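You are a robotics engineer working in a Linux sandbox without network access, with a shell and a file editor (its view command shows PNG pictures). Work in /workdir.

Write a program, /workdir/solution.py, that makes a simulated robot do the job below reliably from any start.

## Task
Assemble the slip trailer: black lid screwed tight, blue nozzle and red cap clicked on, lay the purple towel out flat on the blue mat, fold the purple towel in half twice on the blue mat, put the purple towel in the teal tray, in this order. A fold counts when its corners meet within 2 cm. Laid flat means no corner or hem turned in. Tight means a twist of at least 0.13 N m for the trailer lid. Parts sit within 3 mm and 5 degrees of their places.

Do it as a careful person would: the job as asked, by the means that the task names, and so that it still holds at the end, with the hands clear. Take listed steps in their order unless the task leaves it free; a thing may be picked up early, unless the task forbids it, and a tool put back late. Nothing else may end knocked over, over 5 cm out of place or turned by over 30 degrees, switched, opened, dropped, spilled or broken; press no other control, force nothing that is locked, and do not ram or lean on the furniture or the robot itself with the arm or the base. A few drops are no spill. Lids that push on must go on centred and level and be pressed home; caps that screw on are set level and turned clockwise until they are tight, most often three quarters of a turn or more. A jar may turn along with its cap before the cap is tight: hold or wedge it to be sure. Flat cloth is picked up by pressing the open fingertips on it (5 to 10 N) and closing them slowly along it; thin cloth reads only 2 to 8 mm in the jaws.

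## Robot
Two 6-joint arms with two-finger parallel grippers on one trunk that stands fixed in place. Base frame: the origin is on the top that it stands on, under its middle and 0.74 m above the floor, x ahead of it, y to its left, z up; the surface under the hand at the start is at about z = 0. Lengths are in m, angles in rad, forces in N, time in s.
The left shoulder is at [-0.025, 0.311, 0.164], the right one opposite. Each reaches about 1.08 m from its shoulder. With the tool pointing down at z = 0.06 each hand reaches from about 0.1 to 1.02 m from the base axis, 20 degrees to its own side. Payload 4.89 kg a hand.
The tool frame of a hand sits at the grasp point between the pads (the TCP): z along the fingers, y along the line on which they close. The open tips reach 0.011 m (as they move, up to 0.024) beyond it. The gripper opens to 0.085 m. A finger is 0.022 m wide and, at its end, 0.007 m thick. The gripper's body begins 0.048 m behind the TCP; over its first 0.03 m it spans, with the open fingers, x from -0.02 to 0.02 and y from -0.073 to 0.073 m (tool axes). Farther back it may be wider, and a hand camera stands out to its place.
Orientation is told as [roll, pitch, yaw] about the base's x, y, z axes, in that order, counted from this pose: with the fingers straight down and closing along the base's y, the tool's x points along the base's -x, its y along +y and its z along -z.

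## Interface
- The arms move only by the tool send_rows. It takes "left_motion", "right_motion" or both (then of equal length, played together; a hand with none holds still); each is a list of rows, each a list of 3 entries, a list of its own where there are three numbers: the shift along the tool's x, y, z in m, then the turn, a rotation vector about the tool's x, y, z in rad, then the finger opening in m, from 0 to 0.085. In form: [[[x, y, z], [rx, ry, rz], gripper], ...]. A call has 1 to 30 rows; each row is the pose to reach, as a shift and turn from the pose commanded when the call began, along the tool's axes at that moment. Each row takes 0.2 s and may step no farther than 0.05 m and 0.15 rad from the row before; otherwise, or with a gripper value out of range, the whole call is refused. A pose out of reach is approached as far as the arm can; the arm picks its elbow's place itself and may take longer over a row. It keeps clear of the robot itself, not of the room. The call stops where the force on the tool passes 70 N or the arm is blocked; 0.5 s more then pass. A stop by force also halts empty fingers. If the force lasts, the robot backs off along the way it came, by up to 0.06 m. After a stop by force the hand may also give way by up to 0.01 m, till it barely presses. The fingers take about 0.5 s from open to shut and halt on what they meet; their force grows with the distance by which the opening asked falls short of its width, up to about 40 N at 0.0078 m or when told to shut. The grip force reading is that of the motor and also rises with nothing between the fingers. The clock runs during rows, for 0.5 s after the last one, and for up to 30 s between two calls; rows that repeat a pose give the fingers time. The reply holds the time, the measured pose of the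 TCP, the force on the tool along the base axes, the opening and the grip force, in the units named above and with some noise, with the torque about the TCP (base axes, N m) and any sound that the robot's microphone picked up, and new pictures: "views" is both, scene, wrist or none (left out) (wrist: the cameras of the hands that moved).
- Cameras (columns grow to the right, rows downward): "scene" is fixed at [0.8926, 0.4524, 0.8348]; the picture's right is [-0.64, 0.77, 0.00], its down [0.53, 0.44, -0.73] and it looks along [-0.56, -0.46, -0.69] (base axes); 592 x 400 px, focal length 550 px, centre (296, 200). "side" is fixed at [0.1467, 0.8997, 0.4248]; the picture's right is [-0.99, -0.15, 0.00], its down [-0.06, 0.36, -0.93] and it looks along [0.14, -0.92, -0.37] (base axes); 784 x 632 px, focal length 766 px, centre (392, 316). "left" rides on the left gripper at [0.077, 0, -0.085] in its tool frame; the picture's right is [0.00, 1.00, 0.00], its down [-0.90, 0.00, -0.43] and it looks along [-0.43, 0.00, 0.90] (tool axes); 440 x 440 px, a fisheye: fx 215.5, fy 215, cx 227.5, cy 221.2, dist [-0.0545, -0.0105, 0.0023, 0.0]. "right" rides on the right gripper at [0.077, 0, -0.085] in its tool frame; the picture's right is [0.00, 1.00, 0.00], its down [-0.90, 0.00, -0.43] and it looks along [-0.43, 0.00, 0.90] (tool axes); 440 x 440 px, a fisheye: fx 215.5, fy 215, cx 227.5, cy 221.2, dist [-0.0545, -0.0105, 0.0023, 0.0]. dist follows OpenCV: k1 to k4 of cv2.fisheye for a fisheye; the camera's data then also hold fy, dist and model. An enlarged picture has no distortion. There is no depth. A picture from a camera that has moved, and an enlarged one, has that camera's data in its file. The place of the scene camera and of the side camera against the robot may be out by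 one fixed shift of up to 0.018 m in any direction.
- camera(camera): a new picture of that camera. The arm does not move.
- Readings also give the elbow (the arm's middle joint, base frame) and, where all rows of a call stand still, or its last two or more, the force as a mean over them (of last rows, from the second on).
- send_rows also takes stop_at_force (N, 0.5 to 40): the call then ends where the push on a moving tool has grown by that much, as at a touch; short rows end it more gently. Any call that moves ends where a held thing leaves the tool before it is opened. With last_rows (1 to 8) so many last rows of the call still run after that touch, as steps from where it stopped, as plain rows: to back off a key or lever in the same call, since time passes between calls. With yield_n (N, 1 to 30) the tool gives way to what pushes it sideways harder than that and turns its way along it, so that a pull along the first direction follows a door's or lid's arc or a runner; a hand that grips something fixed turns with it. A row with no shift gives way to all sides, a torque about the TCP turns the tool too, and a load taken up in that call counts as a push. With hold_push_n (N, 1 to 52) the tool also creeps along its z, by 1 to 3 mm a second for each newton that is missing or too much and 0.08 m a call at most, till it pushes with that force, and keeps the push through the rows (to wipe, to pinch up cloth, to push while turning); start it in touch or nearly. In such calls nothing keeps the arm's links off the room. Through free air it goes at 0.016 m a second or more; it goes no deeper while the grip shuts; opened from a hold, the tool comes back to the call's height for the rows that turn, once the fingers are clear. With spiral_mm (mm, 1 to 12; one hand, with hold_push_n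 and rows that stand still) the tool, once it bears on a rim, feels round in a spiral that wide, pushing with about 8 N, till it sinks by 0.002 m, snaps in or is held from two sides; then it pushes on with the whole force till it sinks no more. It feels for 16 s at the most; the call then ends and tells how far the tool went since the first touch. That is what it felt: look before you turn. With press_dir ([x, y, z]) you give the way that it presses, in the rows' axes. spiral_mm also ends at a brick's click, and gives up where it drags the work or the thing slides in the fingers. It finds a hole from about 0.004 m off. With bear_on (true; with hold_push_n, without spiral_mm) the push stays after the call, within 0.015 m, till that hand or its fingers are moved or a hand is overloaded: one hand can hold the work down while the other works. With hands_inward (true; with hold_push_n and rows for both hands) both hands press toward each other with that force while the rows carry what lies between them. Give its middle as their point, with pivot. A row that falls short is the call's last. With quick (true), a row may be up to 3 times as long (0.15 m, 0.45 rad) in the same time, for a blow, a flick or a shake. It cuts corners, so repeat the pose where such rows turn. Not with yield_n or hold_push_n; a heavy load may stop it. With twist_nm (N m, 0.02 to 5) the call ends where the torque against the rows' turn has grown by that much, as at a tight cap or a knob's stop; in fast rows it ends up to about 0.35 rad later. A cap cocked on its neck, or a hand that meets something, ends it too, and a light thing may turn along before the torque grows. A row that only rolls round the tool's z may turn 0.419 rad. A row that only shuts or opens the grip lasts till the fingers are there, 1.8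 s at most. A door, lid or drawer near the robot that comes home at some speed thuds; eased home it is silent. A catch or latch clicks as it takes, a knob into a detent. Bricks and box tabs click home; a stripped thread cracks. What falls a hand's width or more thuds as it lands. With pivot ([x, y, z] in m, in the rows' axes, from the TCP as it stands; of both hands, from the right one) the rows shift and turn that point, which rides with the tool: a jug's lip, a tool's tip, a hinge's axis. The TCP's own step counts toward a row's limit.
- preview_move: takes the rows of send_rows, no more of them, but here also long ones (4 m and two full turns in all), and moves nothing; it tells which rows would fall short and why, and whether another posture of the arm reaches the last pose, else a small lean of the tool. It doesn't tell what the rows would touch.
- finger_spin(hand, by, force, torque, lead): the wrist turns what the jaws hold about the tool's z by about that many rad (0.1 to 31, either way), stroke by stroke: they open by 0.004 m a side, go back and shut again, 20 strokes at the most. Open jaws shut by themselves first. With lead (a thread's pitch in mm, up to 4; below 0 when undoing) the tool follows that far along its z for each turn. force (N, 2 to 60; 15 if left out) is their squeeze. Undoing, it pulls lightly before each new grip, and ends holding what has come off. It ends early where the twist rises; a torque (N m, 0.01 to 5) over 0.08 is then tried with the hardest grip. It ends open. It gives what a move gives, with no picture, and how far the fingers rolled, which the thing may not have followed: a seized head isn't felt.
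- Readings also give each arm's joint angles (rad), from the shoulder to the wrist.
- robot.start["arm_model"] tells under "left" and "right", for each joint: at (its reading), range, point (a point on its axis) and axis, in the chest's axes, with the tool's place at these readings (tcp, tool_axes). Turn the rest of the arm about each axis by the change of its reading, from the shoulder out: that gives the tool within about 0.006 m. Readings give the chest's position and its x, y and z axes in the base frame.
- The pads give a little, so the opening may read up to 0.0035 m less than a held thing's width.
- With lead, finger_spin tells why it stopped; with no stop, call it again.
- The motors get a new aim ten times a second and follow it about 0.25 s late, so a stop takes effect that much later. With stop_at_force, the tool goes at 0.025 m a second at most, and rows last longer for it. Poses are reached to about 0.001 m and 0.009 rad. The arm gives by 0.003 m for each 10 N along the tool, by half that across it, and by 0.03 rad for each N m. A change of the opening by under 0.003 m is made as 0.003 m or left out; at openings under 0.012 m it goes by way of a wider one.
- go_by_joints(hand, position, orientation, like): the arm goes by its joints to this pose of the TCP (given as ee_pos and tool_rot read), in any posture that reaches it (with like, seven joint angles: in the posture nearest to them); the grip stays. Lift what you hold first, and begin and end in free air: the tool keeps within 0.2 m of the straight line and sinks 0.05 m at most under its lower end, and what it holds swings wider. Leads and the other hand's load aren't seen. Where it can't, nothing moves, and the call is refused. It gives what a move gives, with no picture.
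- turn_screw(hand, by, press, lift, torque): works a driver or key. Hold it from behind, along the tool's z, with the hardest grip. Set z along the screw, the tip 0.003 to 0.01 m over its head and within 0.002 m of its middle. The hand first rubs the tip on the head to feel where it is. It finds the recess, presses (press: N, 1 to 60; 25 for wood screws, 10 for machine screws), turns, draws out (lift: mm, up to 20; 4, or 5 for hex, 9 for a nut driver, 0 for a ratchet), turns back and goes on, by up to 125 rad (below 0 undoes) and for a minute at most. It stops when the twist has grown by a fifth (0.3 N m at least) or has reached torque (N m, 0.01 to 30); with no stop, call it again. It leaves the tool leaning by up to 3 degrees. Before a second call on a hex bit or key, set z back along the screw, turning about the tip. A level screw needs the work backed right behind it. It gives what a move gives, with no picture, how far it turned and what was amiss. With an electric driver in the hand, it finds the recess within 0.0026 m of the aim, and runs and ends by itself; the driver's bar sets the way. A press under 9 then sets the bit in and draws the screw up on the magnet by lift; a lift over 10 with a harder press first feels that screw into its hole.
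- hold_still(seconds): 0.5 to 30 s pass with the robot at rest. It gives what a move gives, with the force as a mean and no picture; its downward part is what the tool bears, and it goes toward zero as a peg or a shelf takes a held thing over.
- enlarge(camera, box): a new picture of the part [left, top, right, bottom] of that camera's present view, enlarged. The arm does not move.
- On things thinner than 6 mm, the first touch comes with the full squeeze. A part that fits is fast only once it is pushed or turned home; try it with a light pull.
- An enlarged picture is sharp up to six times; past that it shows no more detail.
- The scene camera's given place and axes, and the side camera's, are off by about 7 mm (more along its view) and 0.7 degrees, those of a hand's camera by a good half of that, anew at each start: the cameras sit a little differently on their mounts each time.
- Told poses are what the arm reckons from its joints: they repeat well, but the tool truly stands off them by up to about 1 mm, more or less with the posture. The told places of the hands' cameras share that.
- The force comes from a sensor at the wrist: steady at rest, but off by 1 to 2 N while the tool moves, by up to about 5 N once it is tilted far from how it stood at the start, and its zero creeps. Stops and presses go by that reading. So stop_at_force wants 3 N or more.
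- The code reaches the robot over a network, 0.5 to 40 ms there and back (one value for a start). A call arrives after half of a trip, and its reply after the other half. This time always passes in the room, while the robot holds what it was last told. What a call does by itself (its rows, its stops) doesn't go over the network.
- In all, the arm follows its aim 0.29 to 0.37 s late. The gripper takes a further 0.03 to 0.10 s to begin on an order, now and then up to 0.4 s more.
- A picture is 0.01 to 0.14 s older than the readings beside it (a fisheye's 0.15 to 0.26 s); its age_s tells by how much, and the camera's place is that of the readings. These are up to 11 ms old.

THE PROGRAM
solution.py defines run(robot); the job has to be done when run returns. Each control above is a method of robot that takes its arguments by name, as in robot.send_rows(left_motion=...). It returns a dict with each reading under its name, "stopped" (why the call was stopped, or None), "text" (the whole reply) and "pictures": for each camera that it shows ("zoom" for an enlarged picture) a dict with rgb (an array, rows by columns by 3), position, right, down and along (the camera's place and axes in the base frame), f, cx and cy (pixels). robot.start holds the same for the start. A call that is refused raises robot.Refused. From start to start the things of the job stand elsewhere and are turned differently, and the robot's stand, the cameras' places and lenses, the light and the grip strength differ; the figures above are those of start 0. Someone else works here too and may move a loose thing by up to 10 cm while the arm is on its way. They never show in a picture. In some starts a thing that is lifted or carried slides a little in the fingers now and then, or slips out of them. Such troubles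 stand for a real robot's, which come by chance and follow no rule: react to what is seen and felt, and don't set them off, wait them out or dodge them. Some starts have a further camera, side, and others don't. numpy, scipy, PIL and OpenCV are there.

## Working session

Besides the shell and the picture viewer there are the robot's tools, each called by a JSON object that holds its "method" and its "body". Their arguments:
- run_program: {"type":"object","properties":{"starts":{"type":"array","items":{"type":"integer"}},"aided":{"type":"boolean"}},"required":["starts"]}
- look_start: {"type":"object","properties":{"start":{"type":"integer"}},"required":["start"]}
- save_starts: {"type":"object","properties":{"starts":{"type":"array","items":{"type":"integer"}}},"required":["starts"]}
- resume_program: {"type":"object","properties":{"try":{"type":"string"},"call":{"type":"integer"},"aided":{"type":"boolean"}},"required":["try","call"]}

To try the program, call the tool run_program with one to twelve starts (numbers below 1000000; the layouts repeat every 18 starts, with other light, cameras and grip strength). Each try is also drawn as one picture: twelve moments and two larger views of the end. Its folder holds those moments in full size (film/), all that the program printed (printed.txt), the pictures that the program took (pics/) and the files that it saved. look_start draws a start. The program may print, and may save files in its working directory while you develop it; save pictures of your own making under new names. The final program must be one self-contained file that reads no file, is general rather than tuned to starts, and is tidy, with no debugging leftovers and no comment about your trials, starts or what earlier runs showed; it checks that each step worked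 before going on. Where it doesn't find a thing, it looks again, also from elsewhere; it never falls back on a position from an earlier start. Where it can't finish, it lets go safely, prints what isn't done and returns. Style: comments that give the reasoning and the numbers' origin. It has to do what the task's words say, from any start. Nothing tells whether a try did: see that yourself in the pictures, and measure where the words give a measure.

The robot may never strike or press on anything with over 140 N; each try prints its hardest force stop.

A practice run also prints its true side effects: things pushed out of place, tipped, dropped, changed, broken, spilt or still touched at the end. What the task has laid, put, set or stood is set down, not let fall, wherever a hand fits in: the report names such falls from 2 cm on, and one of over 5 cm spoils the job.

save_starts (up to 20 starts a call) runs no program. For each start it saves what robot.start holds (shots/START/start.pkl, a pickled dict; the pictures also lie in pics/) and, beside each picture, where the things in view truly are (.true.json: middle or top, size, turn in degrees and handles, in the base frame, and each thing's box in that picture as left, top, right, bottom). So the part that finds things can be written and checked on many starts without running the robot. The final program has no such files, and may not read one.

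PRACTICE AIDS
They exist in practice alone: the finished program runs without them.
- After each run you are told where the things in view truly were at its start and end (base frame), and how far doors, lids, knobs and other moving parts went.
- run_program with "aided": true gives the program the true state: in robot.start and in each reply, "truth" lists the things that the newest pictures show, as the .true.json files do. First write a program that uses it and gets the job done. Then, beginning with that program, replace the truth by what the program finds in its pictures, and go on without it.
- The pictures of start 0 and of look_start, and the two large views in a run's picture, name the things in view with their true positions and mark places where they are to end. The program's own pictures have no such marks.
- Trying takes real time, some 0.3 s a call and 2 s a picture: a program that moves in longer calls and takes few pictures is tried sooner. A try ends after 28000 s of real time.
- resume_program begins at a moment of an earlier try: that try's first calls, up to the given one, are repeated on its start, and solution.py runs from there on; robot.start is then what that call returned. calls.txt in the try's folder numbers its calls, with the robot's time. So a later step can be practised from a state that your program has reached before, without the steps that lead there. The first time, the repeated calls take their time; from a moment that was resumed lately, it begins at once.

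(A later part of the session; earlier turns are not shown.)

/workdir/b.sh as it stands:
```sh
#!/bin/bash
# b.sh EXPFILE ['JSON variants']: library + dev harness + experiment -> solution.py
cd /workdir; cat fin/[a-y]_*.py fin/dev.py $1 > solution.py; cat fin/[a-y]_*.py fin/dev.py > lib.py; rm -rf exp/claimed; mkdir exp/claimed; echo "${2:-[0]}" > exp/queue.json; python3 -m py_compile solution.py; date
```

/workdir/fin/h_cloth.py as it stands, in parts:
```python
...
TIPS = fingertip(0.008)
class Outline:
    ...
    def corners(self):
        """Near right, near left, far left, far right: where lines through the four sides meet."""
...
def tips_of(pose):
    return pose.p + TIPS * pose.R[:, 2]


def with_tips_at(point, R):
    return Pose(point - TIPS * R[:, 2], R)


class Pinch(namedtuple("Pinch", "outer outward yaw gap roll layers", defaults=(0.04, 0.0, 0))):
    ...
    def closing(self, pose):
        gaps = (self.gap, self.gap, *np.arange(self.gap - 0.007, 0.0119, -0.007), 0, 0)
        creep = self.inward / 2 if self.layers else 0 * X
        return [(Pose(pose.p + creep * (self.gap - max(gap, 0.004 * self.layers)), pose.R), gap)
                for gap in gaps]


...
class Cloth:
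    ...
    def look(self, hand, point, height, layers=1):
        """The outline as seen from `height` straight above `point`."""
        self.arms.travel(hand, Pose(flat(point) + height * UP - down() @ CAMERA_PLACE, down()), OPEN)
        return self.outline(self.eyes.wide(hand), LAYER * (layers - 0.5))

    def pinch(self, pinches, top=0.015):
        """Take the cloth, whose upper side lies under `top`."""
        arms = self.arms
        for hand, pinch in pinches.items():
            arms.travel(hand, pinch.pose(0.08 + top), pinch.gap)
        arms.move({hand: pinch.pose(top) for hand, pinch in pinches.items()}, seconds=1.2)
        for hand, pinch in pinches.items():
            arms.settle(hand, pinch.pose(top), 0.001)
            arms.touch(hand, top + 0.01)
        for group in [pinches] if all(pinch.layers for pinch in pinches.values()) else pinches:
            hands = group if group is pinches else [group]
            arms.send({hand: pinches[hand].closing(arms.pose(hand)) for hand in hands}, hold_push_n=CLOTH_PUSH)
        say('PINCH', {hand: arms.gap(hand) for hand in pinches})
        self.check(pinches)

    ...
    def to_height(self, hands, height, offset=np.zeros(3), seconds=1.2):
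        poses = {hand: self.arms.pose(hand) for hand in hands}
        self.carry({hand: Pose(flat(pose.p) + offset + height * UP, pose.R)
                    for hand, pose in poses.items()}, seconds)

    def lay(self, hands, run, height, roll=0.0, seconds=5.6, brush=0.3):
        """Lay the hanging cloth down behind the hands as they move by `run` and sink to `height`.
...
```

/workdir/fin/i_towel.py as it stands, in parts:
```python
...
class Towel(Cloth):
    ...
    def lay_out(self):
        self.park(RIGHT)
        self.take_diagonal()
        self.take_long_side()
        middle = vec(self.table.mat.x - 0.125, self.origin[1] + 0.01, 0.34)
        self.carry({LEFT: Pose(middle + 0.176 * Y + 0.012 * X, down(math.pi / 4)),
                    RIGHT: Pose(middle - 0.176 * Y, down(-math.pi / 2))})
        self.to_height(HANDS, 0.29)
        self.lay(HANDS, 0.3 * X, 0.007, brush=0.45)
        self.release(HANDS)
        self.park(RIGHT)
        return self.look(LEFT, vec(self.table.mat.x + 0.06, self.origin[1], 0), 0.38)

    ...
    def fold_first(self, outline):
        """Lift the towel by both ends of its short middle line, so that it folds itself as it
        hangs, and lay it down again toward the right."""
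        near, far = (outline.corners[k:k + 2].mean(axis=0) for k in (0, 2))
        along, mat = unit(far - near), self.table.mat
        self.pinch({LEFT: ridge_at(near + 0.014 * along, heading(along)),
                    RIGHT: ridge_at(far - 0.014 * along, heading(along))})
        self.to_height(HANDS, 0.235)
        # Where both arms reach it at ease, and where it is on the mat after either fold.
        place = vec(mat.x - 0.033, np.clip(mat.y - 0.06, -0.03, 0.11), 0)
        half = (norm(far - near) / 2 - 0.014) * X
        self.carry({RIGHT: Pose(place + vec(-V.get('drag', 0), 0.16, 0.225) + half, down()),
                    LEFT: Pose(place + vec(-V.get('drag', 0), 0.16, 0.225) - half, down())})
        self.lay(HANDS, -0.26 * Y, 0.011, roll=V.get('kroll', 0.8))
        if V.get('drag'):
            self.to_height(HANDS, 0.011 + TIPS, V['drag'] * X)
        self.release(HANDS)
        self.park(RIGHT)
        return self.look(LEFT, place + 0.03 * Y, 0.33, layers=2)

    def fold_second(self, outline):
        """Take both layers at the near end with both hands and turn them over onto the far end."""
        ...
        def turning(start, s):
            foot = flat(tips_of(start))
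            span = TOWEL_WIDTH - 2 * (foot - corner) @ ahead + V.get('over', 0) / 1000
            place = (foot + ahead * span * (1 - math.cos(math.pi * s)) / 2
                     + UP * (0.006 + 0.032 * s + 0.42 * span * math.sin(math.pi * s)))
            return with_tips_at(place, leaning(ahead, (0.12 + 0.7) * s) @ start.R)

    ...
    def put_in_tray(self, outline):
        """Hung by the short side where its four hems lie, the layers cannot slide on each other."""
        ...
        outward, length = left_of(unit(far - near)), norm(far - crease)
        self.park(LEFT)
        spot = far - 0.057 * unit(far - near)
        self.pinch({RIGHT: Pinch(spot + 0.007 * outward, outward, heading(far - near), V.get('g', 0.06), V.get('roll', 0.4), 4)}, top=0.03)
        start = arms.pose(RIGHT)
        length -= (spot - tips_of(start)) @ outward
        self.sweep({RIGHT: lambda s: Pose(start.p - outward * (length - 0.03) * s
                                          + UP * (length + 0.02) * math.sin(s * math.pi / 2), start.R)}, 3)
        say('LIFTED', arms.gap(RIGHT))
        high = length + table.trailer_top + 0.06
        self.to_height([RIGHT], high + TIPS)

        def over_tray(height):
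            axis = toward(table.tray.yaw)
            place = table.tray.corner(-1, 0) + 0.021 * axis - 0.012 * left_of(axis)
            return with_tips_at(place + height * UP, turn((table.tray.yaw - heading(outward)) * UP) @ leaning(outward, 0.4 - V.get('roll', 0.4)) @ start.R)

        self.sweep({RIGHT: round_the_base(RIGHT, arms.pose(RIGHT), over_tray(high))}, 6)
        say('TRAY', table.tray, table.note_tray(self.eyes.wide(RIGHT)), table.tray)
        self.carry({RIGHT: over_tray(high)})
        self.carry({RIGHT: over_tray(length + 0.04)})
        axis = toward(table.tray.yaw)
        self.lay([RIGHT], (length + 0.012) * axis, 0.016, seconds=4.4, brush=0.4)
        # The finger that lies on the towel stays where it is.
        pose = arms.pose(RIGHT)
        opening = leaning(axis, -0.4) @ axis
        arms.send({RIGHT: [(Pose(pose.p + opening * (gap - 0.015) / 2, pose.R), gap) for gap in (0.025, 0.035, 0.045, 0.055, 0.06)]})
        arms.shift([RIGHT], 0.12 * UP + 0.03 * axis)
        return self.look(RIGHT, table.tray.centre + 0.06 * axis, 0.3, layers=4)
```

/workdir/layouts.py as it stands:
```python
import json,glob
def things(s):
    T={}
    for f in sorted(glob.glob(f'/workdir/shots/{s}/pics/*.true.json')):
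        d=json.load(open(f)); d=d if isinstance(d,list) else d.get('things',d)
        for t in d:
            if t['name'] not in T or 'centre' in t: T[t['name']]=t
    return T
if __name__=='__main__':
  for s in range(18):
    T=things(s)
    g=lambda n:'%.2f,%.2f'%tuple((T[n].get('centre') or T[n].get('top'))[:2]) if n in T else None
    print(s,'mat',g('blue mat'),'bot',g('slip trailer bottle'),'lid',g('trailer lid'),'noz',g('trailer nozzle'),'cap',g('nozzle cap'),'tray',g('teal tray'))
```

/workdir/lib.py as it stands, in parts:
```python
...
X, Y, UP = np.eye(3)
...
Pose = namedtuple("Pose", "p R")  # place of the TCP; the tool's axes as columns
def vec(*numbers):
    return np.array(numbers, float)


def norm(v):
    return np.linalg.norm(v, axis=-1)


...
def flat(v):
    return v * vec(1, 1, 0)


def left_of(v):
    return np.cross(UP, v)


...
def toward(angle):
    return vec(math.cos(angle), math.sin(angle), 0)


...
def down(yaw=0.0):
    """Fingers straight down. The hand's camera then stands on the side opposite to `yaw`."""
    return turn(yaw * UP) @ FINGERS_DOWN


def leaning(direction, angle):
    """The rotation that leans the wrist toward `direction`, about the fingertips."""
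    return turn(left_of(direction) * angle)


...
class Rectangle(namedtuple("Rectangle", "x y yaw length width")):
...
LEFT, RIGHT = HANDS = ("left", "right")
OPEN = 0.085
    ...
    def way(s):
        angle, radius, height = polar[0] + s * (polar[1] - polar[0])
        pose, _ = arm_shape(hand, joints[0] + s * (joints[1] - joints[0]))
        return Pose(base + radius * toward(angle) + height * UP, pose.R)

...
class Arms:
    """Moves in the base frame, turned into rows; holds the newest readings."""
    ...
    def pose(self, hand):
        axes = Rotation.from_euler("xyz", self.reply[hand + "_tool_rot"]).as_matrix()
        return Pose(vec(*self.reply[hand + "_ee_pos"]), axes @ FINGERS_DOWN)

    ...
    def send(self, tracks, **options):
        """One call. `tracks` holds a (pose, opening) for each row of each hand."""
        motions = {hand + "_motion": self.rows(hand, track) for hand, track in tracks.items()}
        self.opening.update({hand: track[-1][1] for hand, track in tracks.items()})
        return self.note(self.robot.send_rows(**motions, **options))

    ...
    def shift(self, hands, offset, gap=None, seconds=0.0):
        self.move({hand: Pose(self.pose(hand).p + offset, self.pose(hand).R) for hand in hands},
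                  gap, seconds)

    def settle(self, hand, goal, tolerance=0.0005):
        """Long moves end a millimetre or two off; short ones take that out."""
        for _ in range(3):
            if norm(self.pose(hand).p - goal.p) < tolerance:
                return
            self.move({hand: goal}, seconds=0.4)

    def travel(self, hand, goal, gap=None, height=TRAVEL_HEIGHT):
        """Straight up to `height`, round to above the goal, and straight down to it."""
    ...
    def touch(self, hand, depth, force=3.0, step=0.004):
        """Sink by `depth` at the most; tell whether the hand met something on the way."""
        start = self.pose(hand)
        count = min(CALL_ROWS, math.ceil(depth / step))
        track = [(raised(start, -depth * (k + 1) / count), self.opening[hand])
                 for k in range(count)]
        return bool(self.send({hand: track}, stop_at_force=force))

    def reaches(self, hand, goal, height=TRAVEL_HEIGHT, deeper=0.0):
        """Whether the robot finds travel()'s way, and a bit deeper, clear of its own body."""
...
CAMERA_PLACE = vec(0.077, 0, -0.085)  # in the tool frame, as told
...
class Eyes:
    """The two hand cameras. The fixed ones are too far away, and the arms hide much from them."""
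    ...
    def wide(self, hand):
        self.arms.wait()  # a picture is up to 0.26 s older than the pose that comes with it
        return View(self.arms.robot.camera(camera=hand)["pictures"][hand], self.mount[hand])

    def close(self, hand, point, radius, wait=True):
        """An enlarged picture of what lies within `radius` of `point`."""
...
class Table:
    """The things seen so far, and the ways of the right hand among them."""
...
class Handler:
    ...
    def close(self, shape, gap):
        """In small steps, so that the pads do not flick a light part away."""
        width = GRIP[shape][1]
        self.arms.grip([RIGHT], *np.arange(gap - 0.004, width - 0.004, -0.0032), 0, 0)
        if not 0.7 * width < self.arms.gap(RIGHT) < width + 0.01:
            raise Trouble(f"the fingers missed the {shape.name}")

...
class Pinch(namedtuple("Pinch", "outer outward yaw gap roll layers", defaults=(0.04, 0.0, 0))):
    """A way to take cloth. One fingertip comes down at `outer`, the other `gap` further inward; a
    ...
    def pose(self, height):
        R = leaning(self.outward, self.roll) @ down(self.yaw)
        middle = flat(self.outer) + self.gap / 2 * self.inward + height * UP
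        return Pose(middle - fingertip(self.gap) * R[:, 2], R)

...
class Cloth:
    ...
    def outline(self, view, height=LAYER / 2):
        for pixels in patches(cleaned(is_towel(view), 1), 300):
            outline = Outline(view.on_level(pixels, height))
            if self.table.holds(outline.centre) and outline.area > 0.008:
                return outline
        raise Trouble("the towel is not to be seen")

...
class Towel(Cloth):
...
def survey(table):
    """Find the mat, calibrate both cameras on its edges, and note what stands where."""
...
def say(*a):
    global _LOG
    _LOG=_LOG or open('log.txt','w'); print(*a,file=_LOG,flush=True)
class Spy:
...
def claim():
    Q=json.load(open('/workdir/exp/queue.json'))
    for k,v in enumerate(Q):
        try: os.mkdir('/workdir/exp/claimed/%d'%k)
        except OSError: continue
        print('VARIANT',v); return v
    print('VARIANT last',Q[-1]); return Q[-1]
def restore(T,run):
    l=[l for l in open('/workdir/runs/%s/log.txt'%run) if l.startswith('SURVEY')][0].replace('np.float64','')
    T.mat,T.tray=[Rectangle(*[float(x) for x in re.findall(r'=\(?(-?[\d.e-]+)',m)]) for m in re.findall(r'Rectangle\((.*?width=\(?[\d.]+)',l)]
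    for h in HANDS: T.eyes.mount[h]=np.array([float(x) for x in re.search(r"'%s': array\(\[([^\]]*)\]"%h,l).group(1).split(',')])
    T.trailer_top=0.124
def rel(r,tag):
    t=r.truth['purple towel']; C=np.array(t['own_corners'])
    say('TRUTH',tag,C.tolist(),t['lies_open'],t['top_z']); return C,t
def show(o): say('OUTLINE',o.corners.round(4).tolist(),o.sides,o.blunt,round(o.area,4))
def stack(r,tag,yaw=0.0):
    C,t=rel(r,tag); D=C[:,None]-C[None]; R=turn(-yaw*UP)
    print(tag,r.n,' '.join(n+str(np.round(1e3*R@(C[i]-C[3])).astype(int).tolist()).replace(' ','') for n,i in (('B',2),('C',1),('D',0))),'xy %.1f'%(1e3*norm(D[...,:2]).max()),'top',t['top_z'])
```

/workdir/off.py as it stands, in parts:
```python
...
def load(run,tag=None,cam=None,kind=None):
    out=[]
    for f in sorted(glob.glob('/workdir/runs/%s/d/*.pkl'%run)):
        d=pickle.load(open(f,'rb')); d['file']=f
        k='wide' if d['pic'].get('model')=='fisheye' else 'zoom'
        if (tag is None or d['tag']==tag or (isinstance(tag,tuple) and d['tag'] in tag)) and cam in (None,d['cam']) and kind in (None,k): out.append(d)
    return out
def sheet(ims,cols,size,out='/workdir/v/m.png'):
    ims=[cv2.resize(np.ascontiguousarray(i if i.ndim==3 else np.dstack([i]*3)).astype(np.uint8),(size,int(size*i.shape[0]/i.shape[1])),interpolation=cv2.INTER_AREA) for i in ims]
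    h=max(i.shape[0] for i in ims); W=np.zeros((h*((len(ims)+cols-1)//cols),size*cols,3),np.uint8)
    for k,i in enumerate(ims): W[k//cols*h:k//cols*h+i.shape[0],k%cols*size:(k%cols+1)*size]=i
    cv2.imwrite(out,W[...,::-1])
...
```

View /workdir/v/m.png

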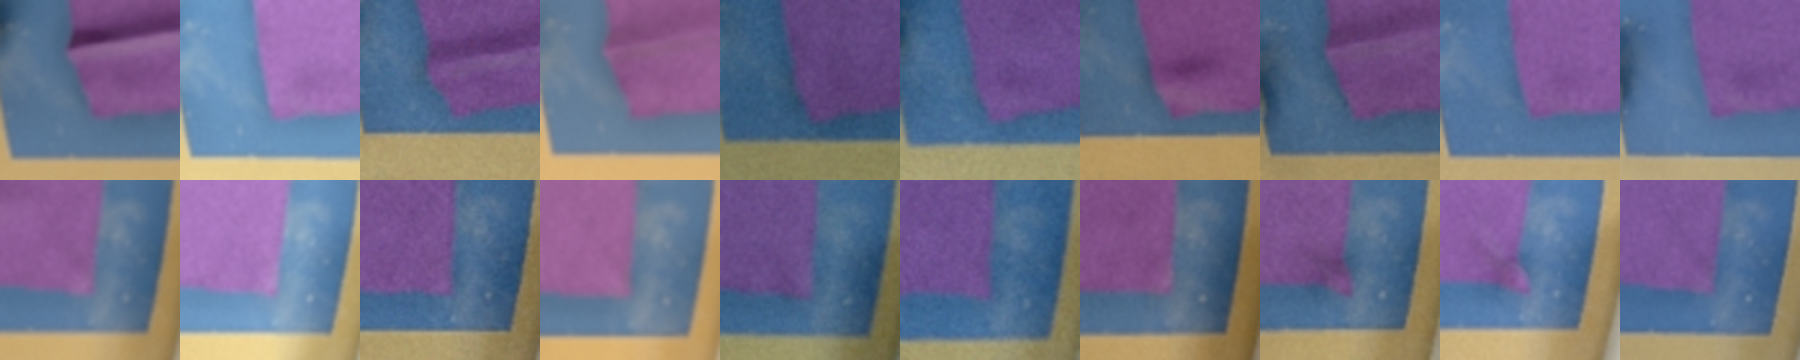

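```bash
cd /workdir
sed -n '30,42p' runs/048_start12/log.txt | cut -c1-200
cat > exp/f5.py <<'E'
V={}
def run(robot):
    r=Spy(robot); a=Arms(r); e=Eyes(a); T=Table(a,e); W=Towel(T); V.update(claim()); restore(T,'048_start10')
    def rep(tag):
        C,t=rel(r,tag); print(tag,C[2],C[3],t['lies_open'],t['top_z']); return C
    o=W.outline(e.wide(LEFT)); show(o); C=rep('flat'); c=flat(C[2])
    def looks():
        for yaw,d in ((-2.35,0.09),(-0.8,0.1),(2.35,0.1)):
            p=Pose(c+0.13*UP-d*toward(yaw)+0.077*toward(yaw),down(yaw))
            if a.reaches(LEFT,p,0.13): a.travel(LEFT,p,OPEN,0.13); e.close(LEFT,c+vec(-.01,-.01,.01),0.045)
    looks()
    b=toward(math.pi/4)
    p=Pinch(c-0.022*b+0.012*left_of(b),left_of(b),math.pi/4,0.024)
    a.travel(LEFT,p.pose(0.04),0.024); a.touch(LEFT,0.045); now=a.pose(LEFT)
    a.send({LEFT:[(now,g) for g in (.024,.024,.03,.036,.042,.048,.054,.06,.06)]},hold_push_n=8)
    a.shift([LEFT],0.1*UP); looks(); rep('spread')
E
./b.sh exp/f5.py '[{}]'
```

```text
37 l t 61.1 [0.3589, 0.1011, 0.2003] [-0.003, 0.0, 0.206] F [0.4, -0.5, -0.8] T [0.05, 0.06, 0.0] gap 0.0403 0.2 
38 l t 62.1 [0.3592, 0.1011, 0.1328] [-0.002, 0.002, 0.206] F [-0.5, -0.1, -0.6] T [0.01, -0.07, 0.04] gap 0.0403 0.0 
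39 l t 64.0 [0.3594, 0.1009, 0.0521] [-0.002, 0.002, 0.206] F [0.0, -0.3, -0.1] T [0.05, 0.02, 0.01] gap 0.0403 0.0 
40 l t 66.2 [0.3597, 0.1011, 0.0259] [-0.002, 0.002, 0.207] F [-1.3, 0.7, 2.3] T [-0.03, -0.07, 0.0] gap 0.0403 0.2 {'stop_at_force': 3.0}
    >> ["stopped in row 9 (left hand): the force on the tool changed by as much as was asked; the commanded pose now lies on the row's line, as far along as the tool got"]
41 l t 68.4 [0.3602, 0.1007, 0.0276] [-0.01, -0.002, 0.208] F [-0.7, 0.9, 2.7] T [-0.04, -0.02, 0.01] gap 0.0102 0.2 {'hold_push_n': 10}
    >> ['stops so far: 1, the hardest at 70 N', 'stopped in row 6 (left hand): the force on the tool passed its limit at 70 N (the readings are from after the stop); the commanded pose is now the meas
PINCH {'left': 0.0102}
42 l t 72.9 [0.34, 0.1047, 0.5197] [-0.009, -0.003, 0.206] F [0.1, -0.7, -2.1] T [0.07, 0.0, 0.0] gap 0.0035 29.8 
    >> ['stops so far: 1, the hardest at 70 N']
43 l t 76.5 [0.3997, -0.075, 0.5201] [0.005, 0.002, 1.571] F [-0.9, -0.3, -0.9] T [0.05, -0.11, -0.08] gap 0.0035 29.4 
    >> ['stops so far: 1, the hardest at 70 N']
44 l t 78.3 [0.3997, -0.0748, 0.4702] [0.005, 0.002, 1.571] F [0.0, -0.6, -0.6] T [0.1, 0.0, -0.05] gap 0.0035 29.8 
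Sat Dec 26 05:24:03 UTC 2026
```

{"method": "resume_program", "body": {"try": "048_start10", "call": 78, "aided": true}}

```text
start 10: the program ran to its end; ended at 210 s after 36 calls; force stops 0; side effects: none; picture: runs/049_start10/film.png
truly, at the start (base frame, m): slip trailer bottle middle [0.557, -0.267, 0.042], turned -80.0 degrees; trailer lid middle [0.434, -0.293, 0.013], turned -106.0 degrees; trailer nozzle middle [0.37, -0.292, 0.007], turned -89.0 degrees; nozzle cap middle [0.268, -0.334, 0.008], turned -165.0 degrees; purple towel middle [0.25, 0.072, 0.021], its own corners [[0.169, 0.054, 0.003], [0.273, 0.148, 0.004], [0.382, 0.055, 0.003], [0.189, -0.025, 0.003]], 29% lying open; blue mat top [0.37, 0.025, 0.0], turned -90.0 degrees; teal tray top [0.316, -0.5, 0.004], turned -97.0 degrees; teal tray middle [0.316, -0.5, 0.02], turned -7.0 degrees; clay pat middle [0.81, -0.3, 0.134], turned -79.0 degrees
truly, at the end (base frame, m): slip trailer bottle middle [0.557, -0.267, 0.042], turned -80.0 degrees; trailer lid middle [0.434, -0.293, 0.013], turned -106.0 degrees; trailer nozzle middle [0.37, -0.292, 0.007], turned -89.0 degrees; nozzle cap middle [0.268, -0.334, 0.008], turned -165.0 degrees; purple towel middle [0.439, 0.027, 0.003], its own corners [[0.316, -0.181, 0.003], [0.305, 0.217, 0.004], [0.572, 0.225, 0.006], [0.576, -0.155, 0.005]], 96% lying open; blue mat top [0.37, 0.025, 0.0], turned -90.0 degrees; teal tray top [0.316, -0.5, 0.004], turned -97.0 degrees; orange t-shirt middle [0.605, 0.475, 0.036], its own corners (two of the hem, then the upper outer ends) [[0.535, 0.473, 0.006], [0.596, 0.474, 0.006], [0.635, 0.379, 0.005], [0.548, 0.556, 0.009]], the middle of its top edge [0.69, 0.477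, 0.007], 19% lying open; shirt basket middle [0.6, 0.47, 0.03], turned -90.0 degrees; teal tray middle [0.316, -0.5, 0.02], turned -7.0 degrees; folded orange t-shirt middle [0.301, 0.45, 0.031], turned -89.0 degrees; folded orange t-shirt middle [0.3, 0.442, 0.01], turned -91.0 degrees; clay pat middle [0.81, -0.45, 0.134], turned -81.0 degrees; round sponge middle [0.82, -0.56, 0.134]; clay pat middle [0.81, -0.375, 0.134], turned -79.0 degrees
truly, parts that move: clay scale tare button slides from 0 (shut) to 2 (open) mm: -0 at the start, -0 to -0 on the way, -0 at the end
VARIANT {}
flat [0.57  0.224 0.025] [ 0.576 -0.155  0.005] 0.95 0.025
spread [0.572 0.225 0.006] [ 0.576 -0.155  0.005] 0.96 0.016
```

```bash
cd /workdir && python3 - <<'E'
from off import *
sheet([d['pic']['rgb'] for d in load('049_start10',kind='zoom')],3,330)
E
grep -A1 hold_push runs/049_start10/log.txt | cut -c1-200
```

```text
20 l t 183.7 [0.5538, 0.2085, 0.0214] [-0.002, 0.007, 0.785] F [-0.4, -0.6, 6.1] T [0.07, 0.11, 0.01] gap 0.0605 1.3 {'hold_push_n': 8}
21 l t 185.1 [0.5537, 0.2083, 0.1192] [-0.002, 0.005, 0.785] F [0.2, -0.1, -0.3] T [0.01, 0.04, -0.01] gap 0.0601 0.1 
```

View /workdir/v/m.png

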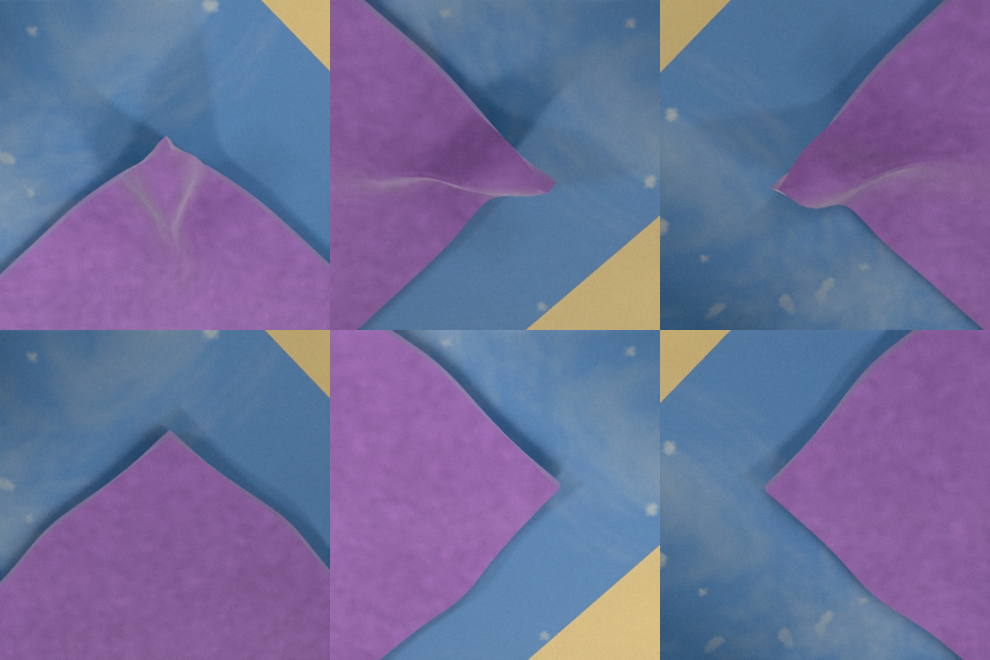

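```bash
cd /workdir
python3 - <<'E'
p='fin/h_cloth.py'; s=open(p).read()
s=s.replace("""        gaps = (self.gap, self.gap, *np.arange(self.gap - 0.007, 0.0119, -0.007), 0, 0)
        creep = self.inward / 2 if self.layers else 0 * X
        return [(Pose(pose.p + creep * (self.gap - max(gap, 0.004 * self.layers)), pose.R), gap)
                for gap in gaps]
""","""        hold = V['hold'][max(self.layers, 1) // 2] / 1000
        gaps = (self.gap, *np.linspace(self.gap, hold, math.ceil((self.gap - hold) / 0.007) + 1), hold)
        creep = self.inward / 2 if self.layers else 0 * X
        return [(Pose(pose.p + creep * (self.gap - gap), pose.R), gap) for gap in gaps]
""")
s=s.replace("say('PINCH', {hand: arms.gap(hand) for hand in pinches})","say('PINCH', [(arms.gap(hand), arms.reply[hand + '_finger_force']) for hand in pinches])")
open(p,'w').write(s)
p='fin/i_towel.py'; s=open(p).read()
s=s.replace("self.lay(HANDS, 0.3 * X, 0.007, brush=0.45)","self.lay(HANDS, 0.3 * X, 0.022, brush=0.45)")
s=s.replace("""        if V.get('drag'):
            self.to_height(HANDS, 0.011 + TIPS, V['drag'] * X)
""","")
s=s.replace("place + vec(-V.get('drag', 0), 0.16, 0.225)","place + vec(0, 0.16, 0.225)")
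s=s.replace("say('LIFTED', arms.gap(RIGHT))","say('LIFTED', arms.gap(RIGHT), arms.reply['right_finger_force'])")
s=s.replace(" @ leaning(outward, 0.4 - V.get('roll', 0.4)) @ start.R)"," @ start.R)")
s=s.replace("self.lay([RIGHT], (length + 0.012) * axis, 0.016, seconds=4.4, brush=0.4)","self.lay([RIGHT], (length + 0.008) * axis, 0.04, seconds=4.4, brush=0.4)")
s=s.replace("opening = leaning(axis, -0.4) @ axis","opening = leaning(axis, V['roll']) @ axis")
s=s.replace("(gap - 0.015) / 2, pose.R), gap) for gap in (0.025, 0.035, 0.045, 0.055, 0.06)]","(gap - 0.02) / 2, pose.R), gap) for gap in (0.035, 0.05, 0.065, 0.08, 0.08)]")
open(p,'w').write(s)
E
cat > exp/f4.py <<'E'
V={}
def drag(W,point,way):
    a=W.arms; R=down(0)
    a.travel(LEFT,with_tips_at(flat(point)+0.04*UP,R),0.012,0.1); a.settle(LEFT,with_tips_at(flat(point)+0.04*UP,R),0.001)
    a.touch(LEFT,0.035,step=0.002); say('DRAGF',a.load(LEFT),tips_of(a.pose(LEFT)))
    a.shift([LEFT],flat(way),seconds=1.6); a.shift([LEFT],0.04*UP,seconds=1)
def corner_views(W,c):
    a,e=W.arms,W.eyes
    for off in (vec(-.01,-.01,.2),vec(.09,.07,.18)):
        a.travel(LEFT,Pose(flat(c)+off-down()@CAMERA_PLACE,down()),OPEN,0.1); e.close(LEFT,flat(c)+vec(-.015,-.015,.015),0.05)
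def run(robot):
    r=Spy(robot); a=Arms(r); e=Eyes(a); T=Table(a,e); W=Towel(T); V.update(claim())
    try:
        survey(T); say('SURVEY',T.mat,T.tray,{s.name:p.centre for s,p in T.parts.items()},e.mount); T.trailer_top=0.124
        r.tag='flat'; o=W.lay_out(); show(o); C,t=rel(r,'flat'); d=lambda i,j:round(1e3*norm(C[i]-C[j]))
        print('FLAT',r.n,d(0,1),d(3,2),d(1,2),d(0,3),'diag',d(0,2),d(1,3),t['lies_open'],t['top_z'])
        r.tag='f1'; o=W.fold_first(o); show(o); C,t=rel(r,'f1'); print('F1',r.n,1e3*(C[2]-C[3]),1e3*(C[1]-C[0]))
        for c in o.corners[1:3]: e.close(LEFT,c,0.05,wait=False)
        r.tag='f2'; o=W.fold_second(o); show(o); stack(r,'F2'); corner_views(W,o.corners[2])
        C,t=rel(r,'x'); way=C[3]-C[0]; way[1]=0
        if way[0]>0.002:
            r.tag='dr'; drag(W,C[0]+vec(-.025,-.02,0),way); corner_views(W,o.corners[2]); o=W.look(LEFT,o.centre+0.025*X+0.03*Y,0.26,4); show(o); stack(r,'DRAG')
        r.tag='tray'; o=W.put_in_tray(o); show(o); stack(r,'TRAY',T.tray.yaw-math.pi/2)
        e.close(RIGHT,o.centre,0.15,wait=False); e.close(RIGHT,o.corners[3],0.05,wait=False)
    except Exception: print(traceback.format_exc()[-400:])
E
cat > sum.sh <<'E'
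#!/bin/bash
# sum.sh RUN : grips of every start of a batch
for d in /workdir/runs/$1_start*; do echo -n "${d##*start}: "; grep -h -E "PINCH|LIFTED|DRAGF" $d/log.txt | sed -e 's/np.float64//g' | tr '\n' '|' | sed -E 's/(\.[0-9]{4})[0-9]+/\1/g; s/PINCH//g; s/[][ ]//g; s/([(,])0\./\1./g'; echo; done
E
chmod +x sum.sh
./b.sh exp/f4.py '[{"g":0.072,"roll":0.4,"hold":[7,13,20]},{"g":0.082,"roll":0.33,"hold":[7,13,20],"kroll":1.0},{"g":0.072,"roll":0.33,"hold":[8,16,24]},{"g":0.082,"roll":0.4,"hold":[8,16,24],"kroll":1.0},{"g":0.072,"roll":0.4,"hold":[6,11,17],"kroll":1.0},{"g":0.082,"roll":0.33,"hold":[6,11,17]},{"g":0.072,"roll":0.4,"hold":[7,13,20],"kroll":1.0},{"g":0.082,"roll":0.33,"hold":[7,13,20]}]'
```

```text
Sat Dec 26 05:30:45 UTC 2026
```

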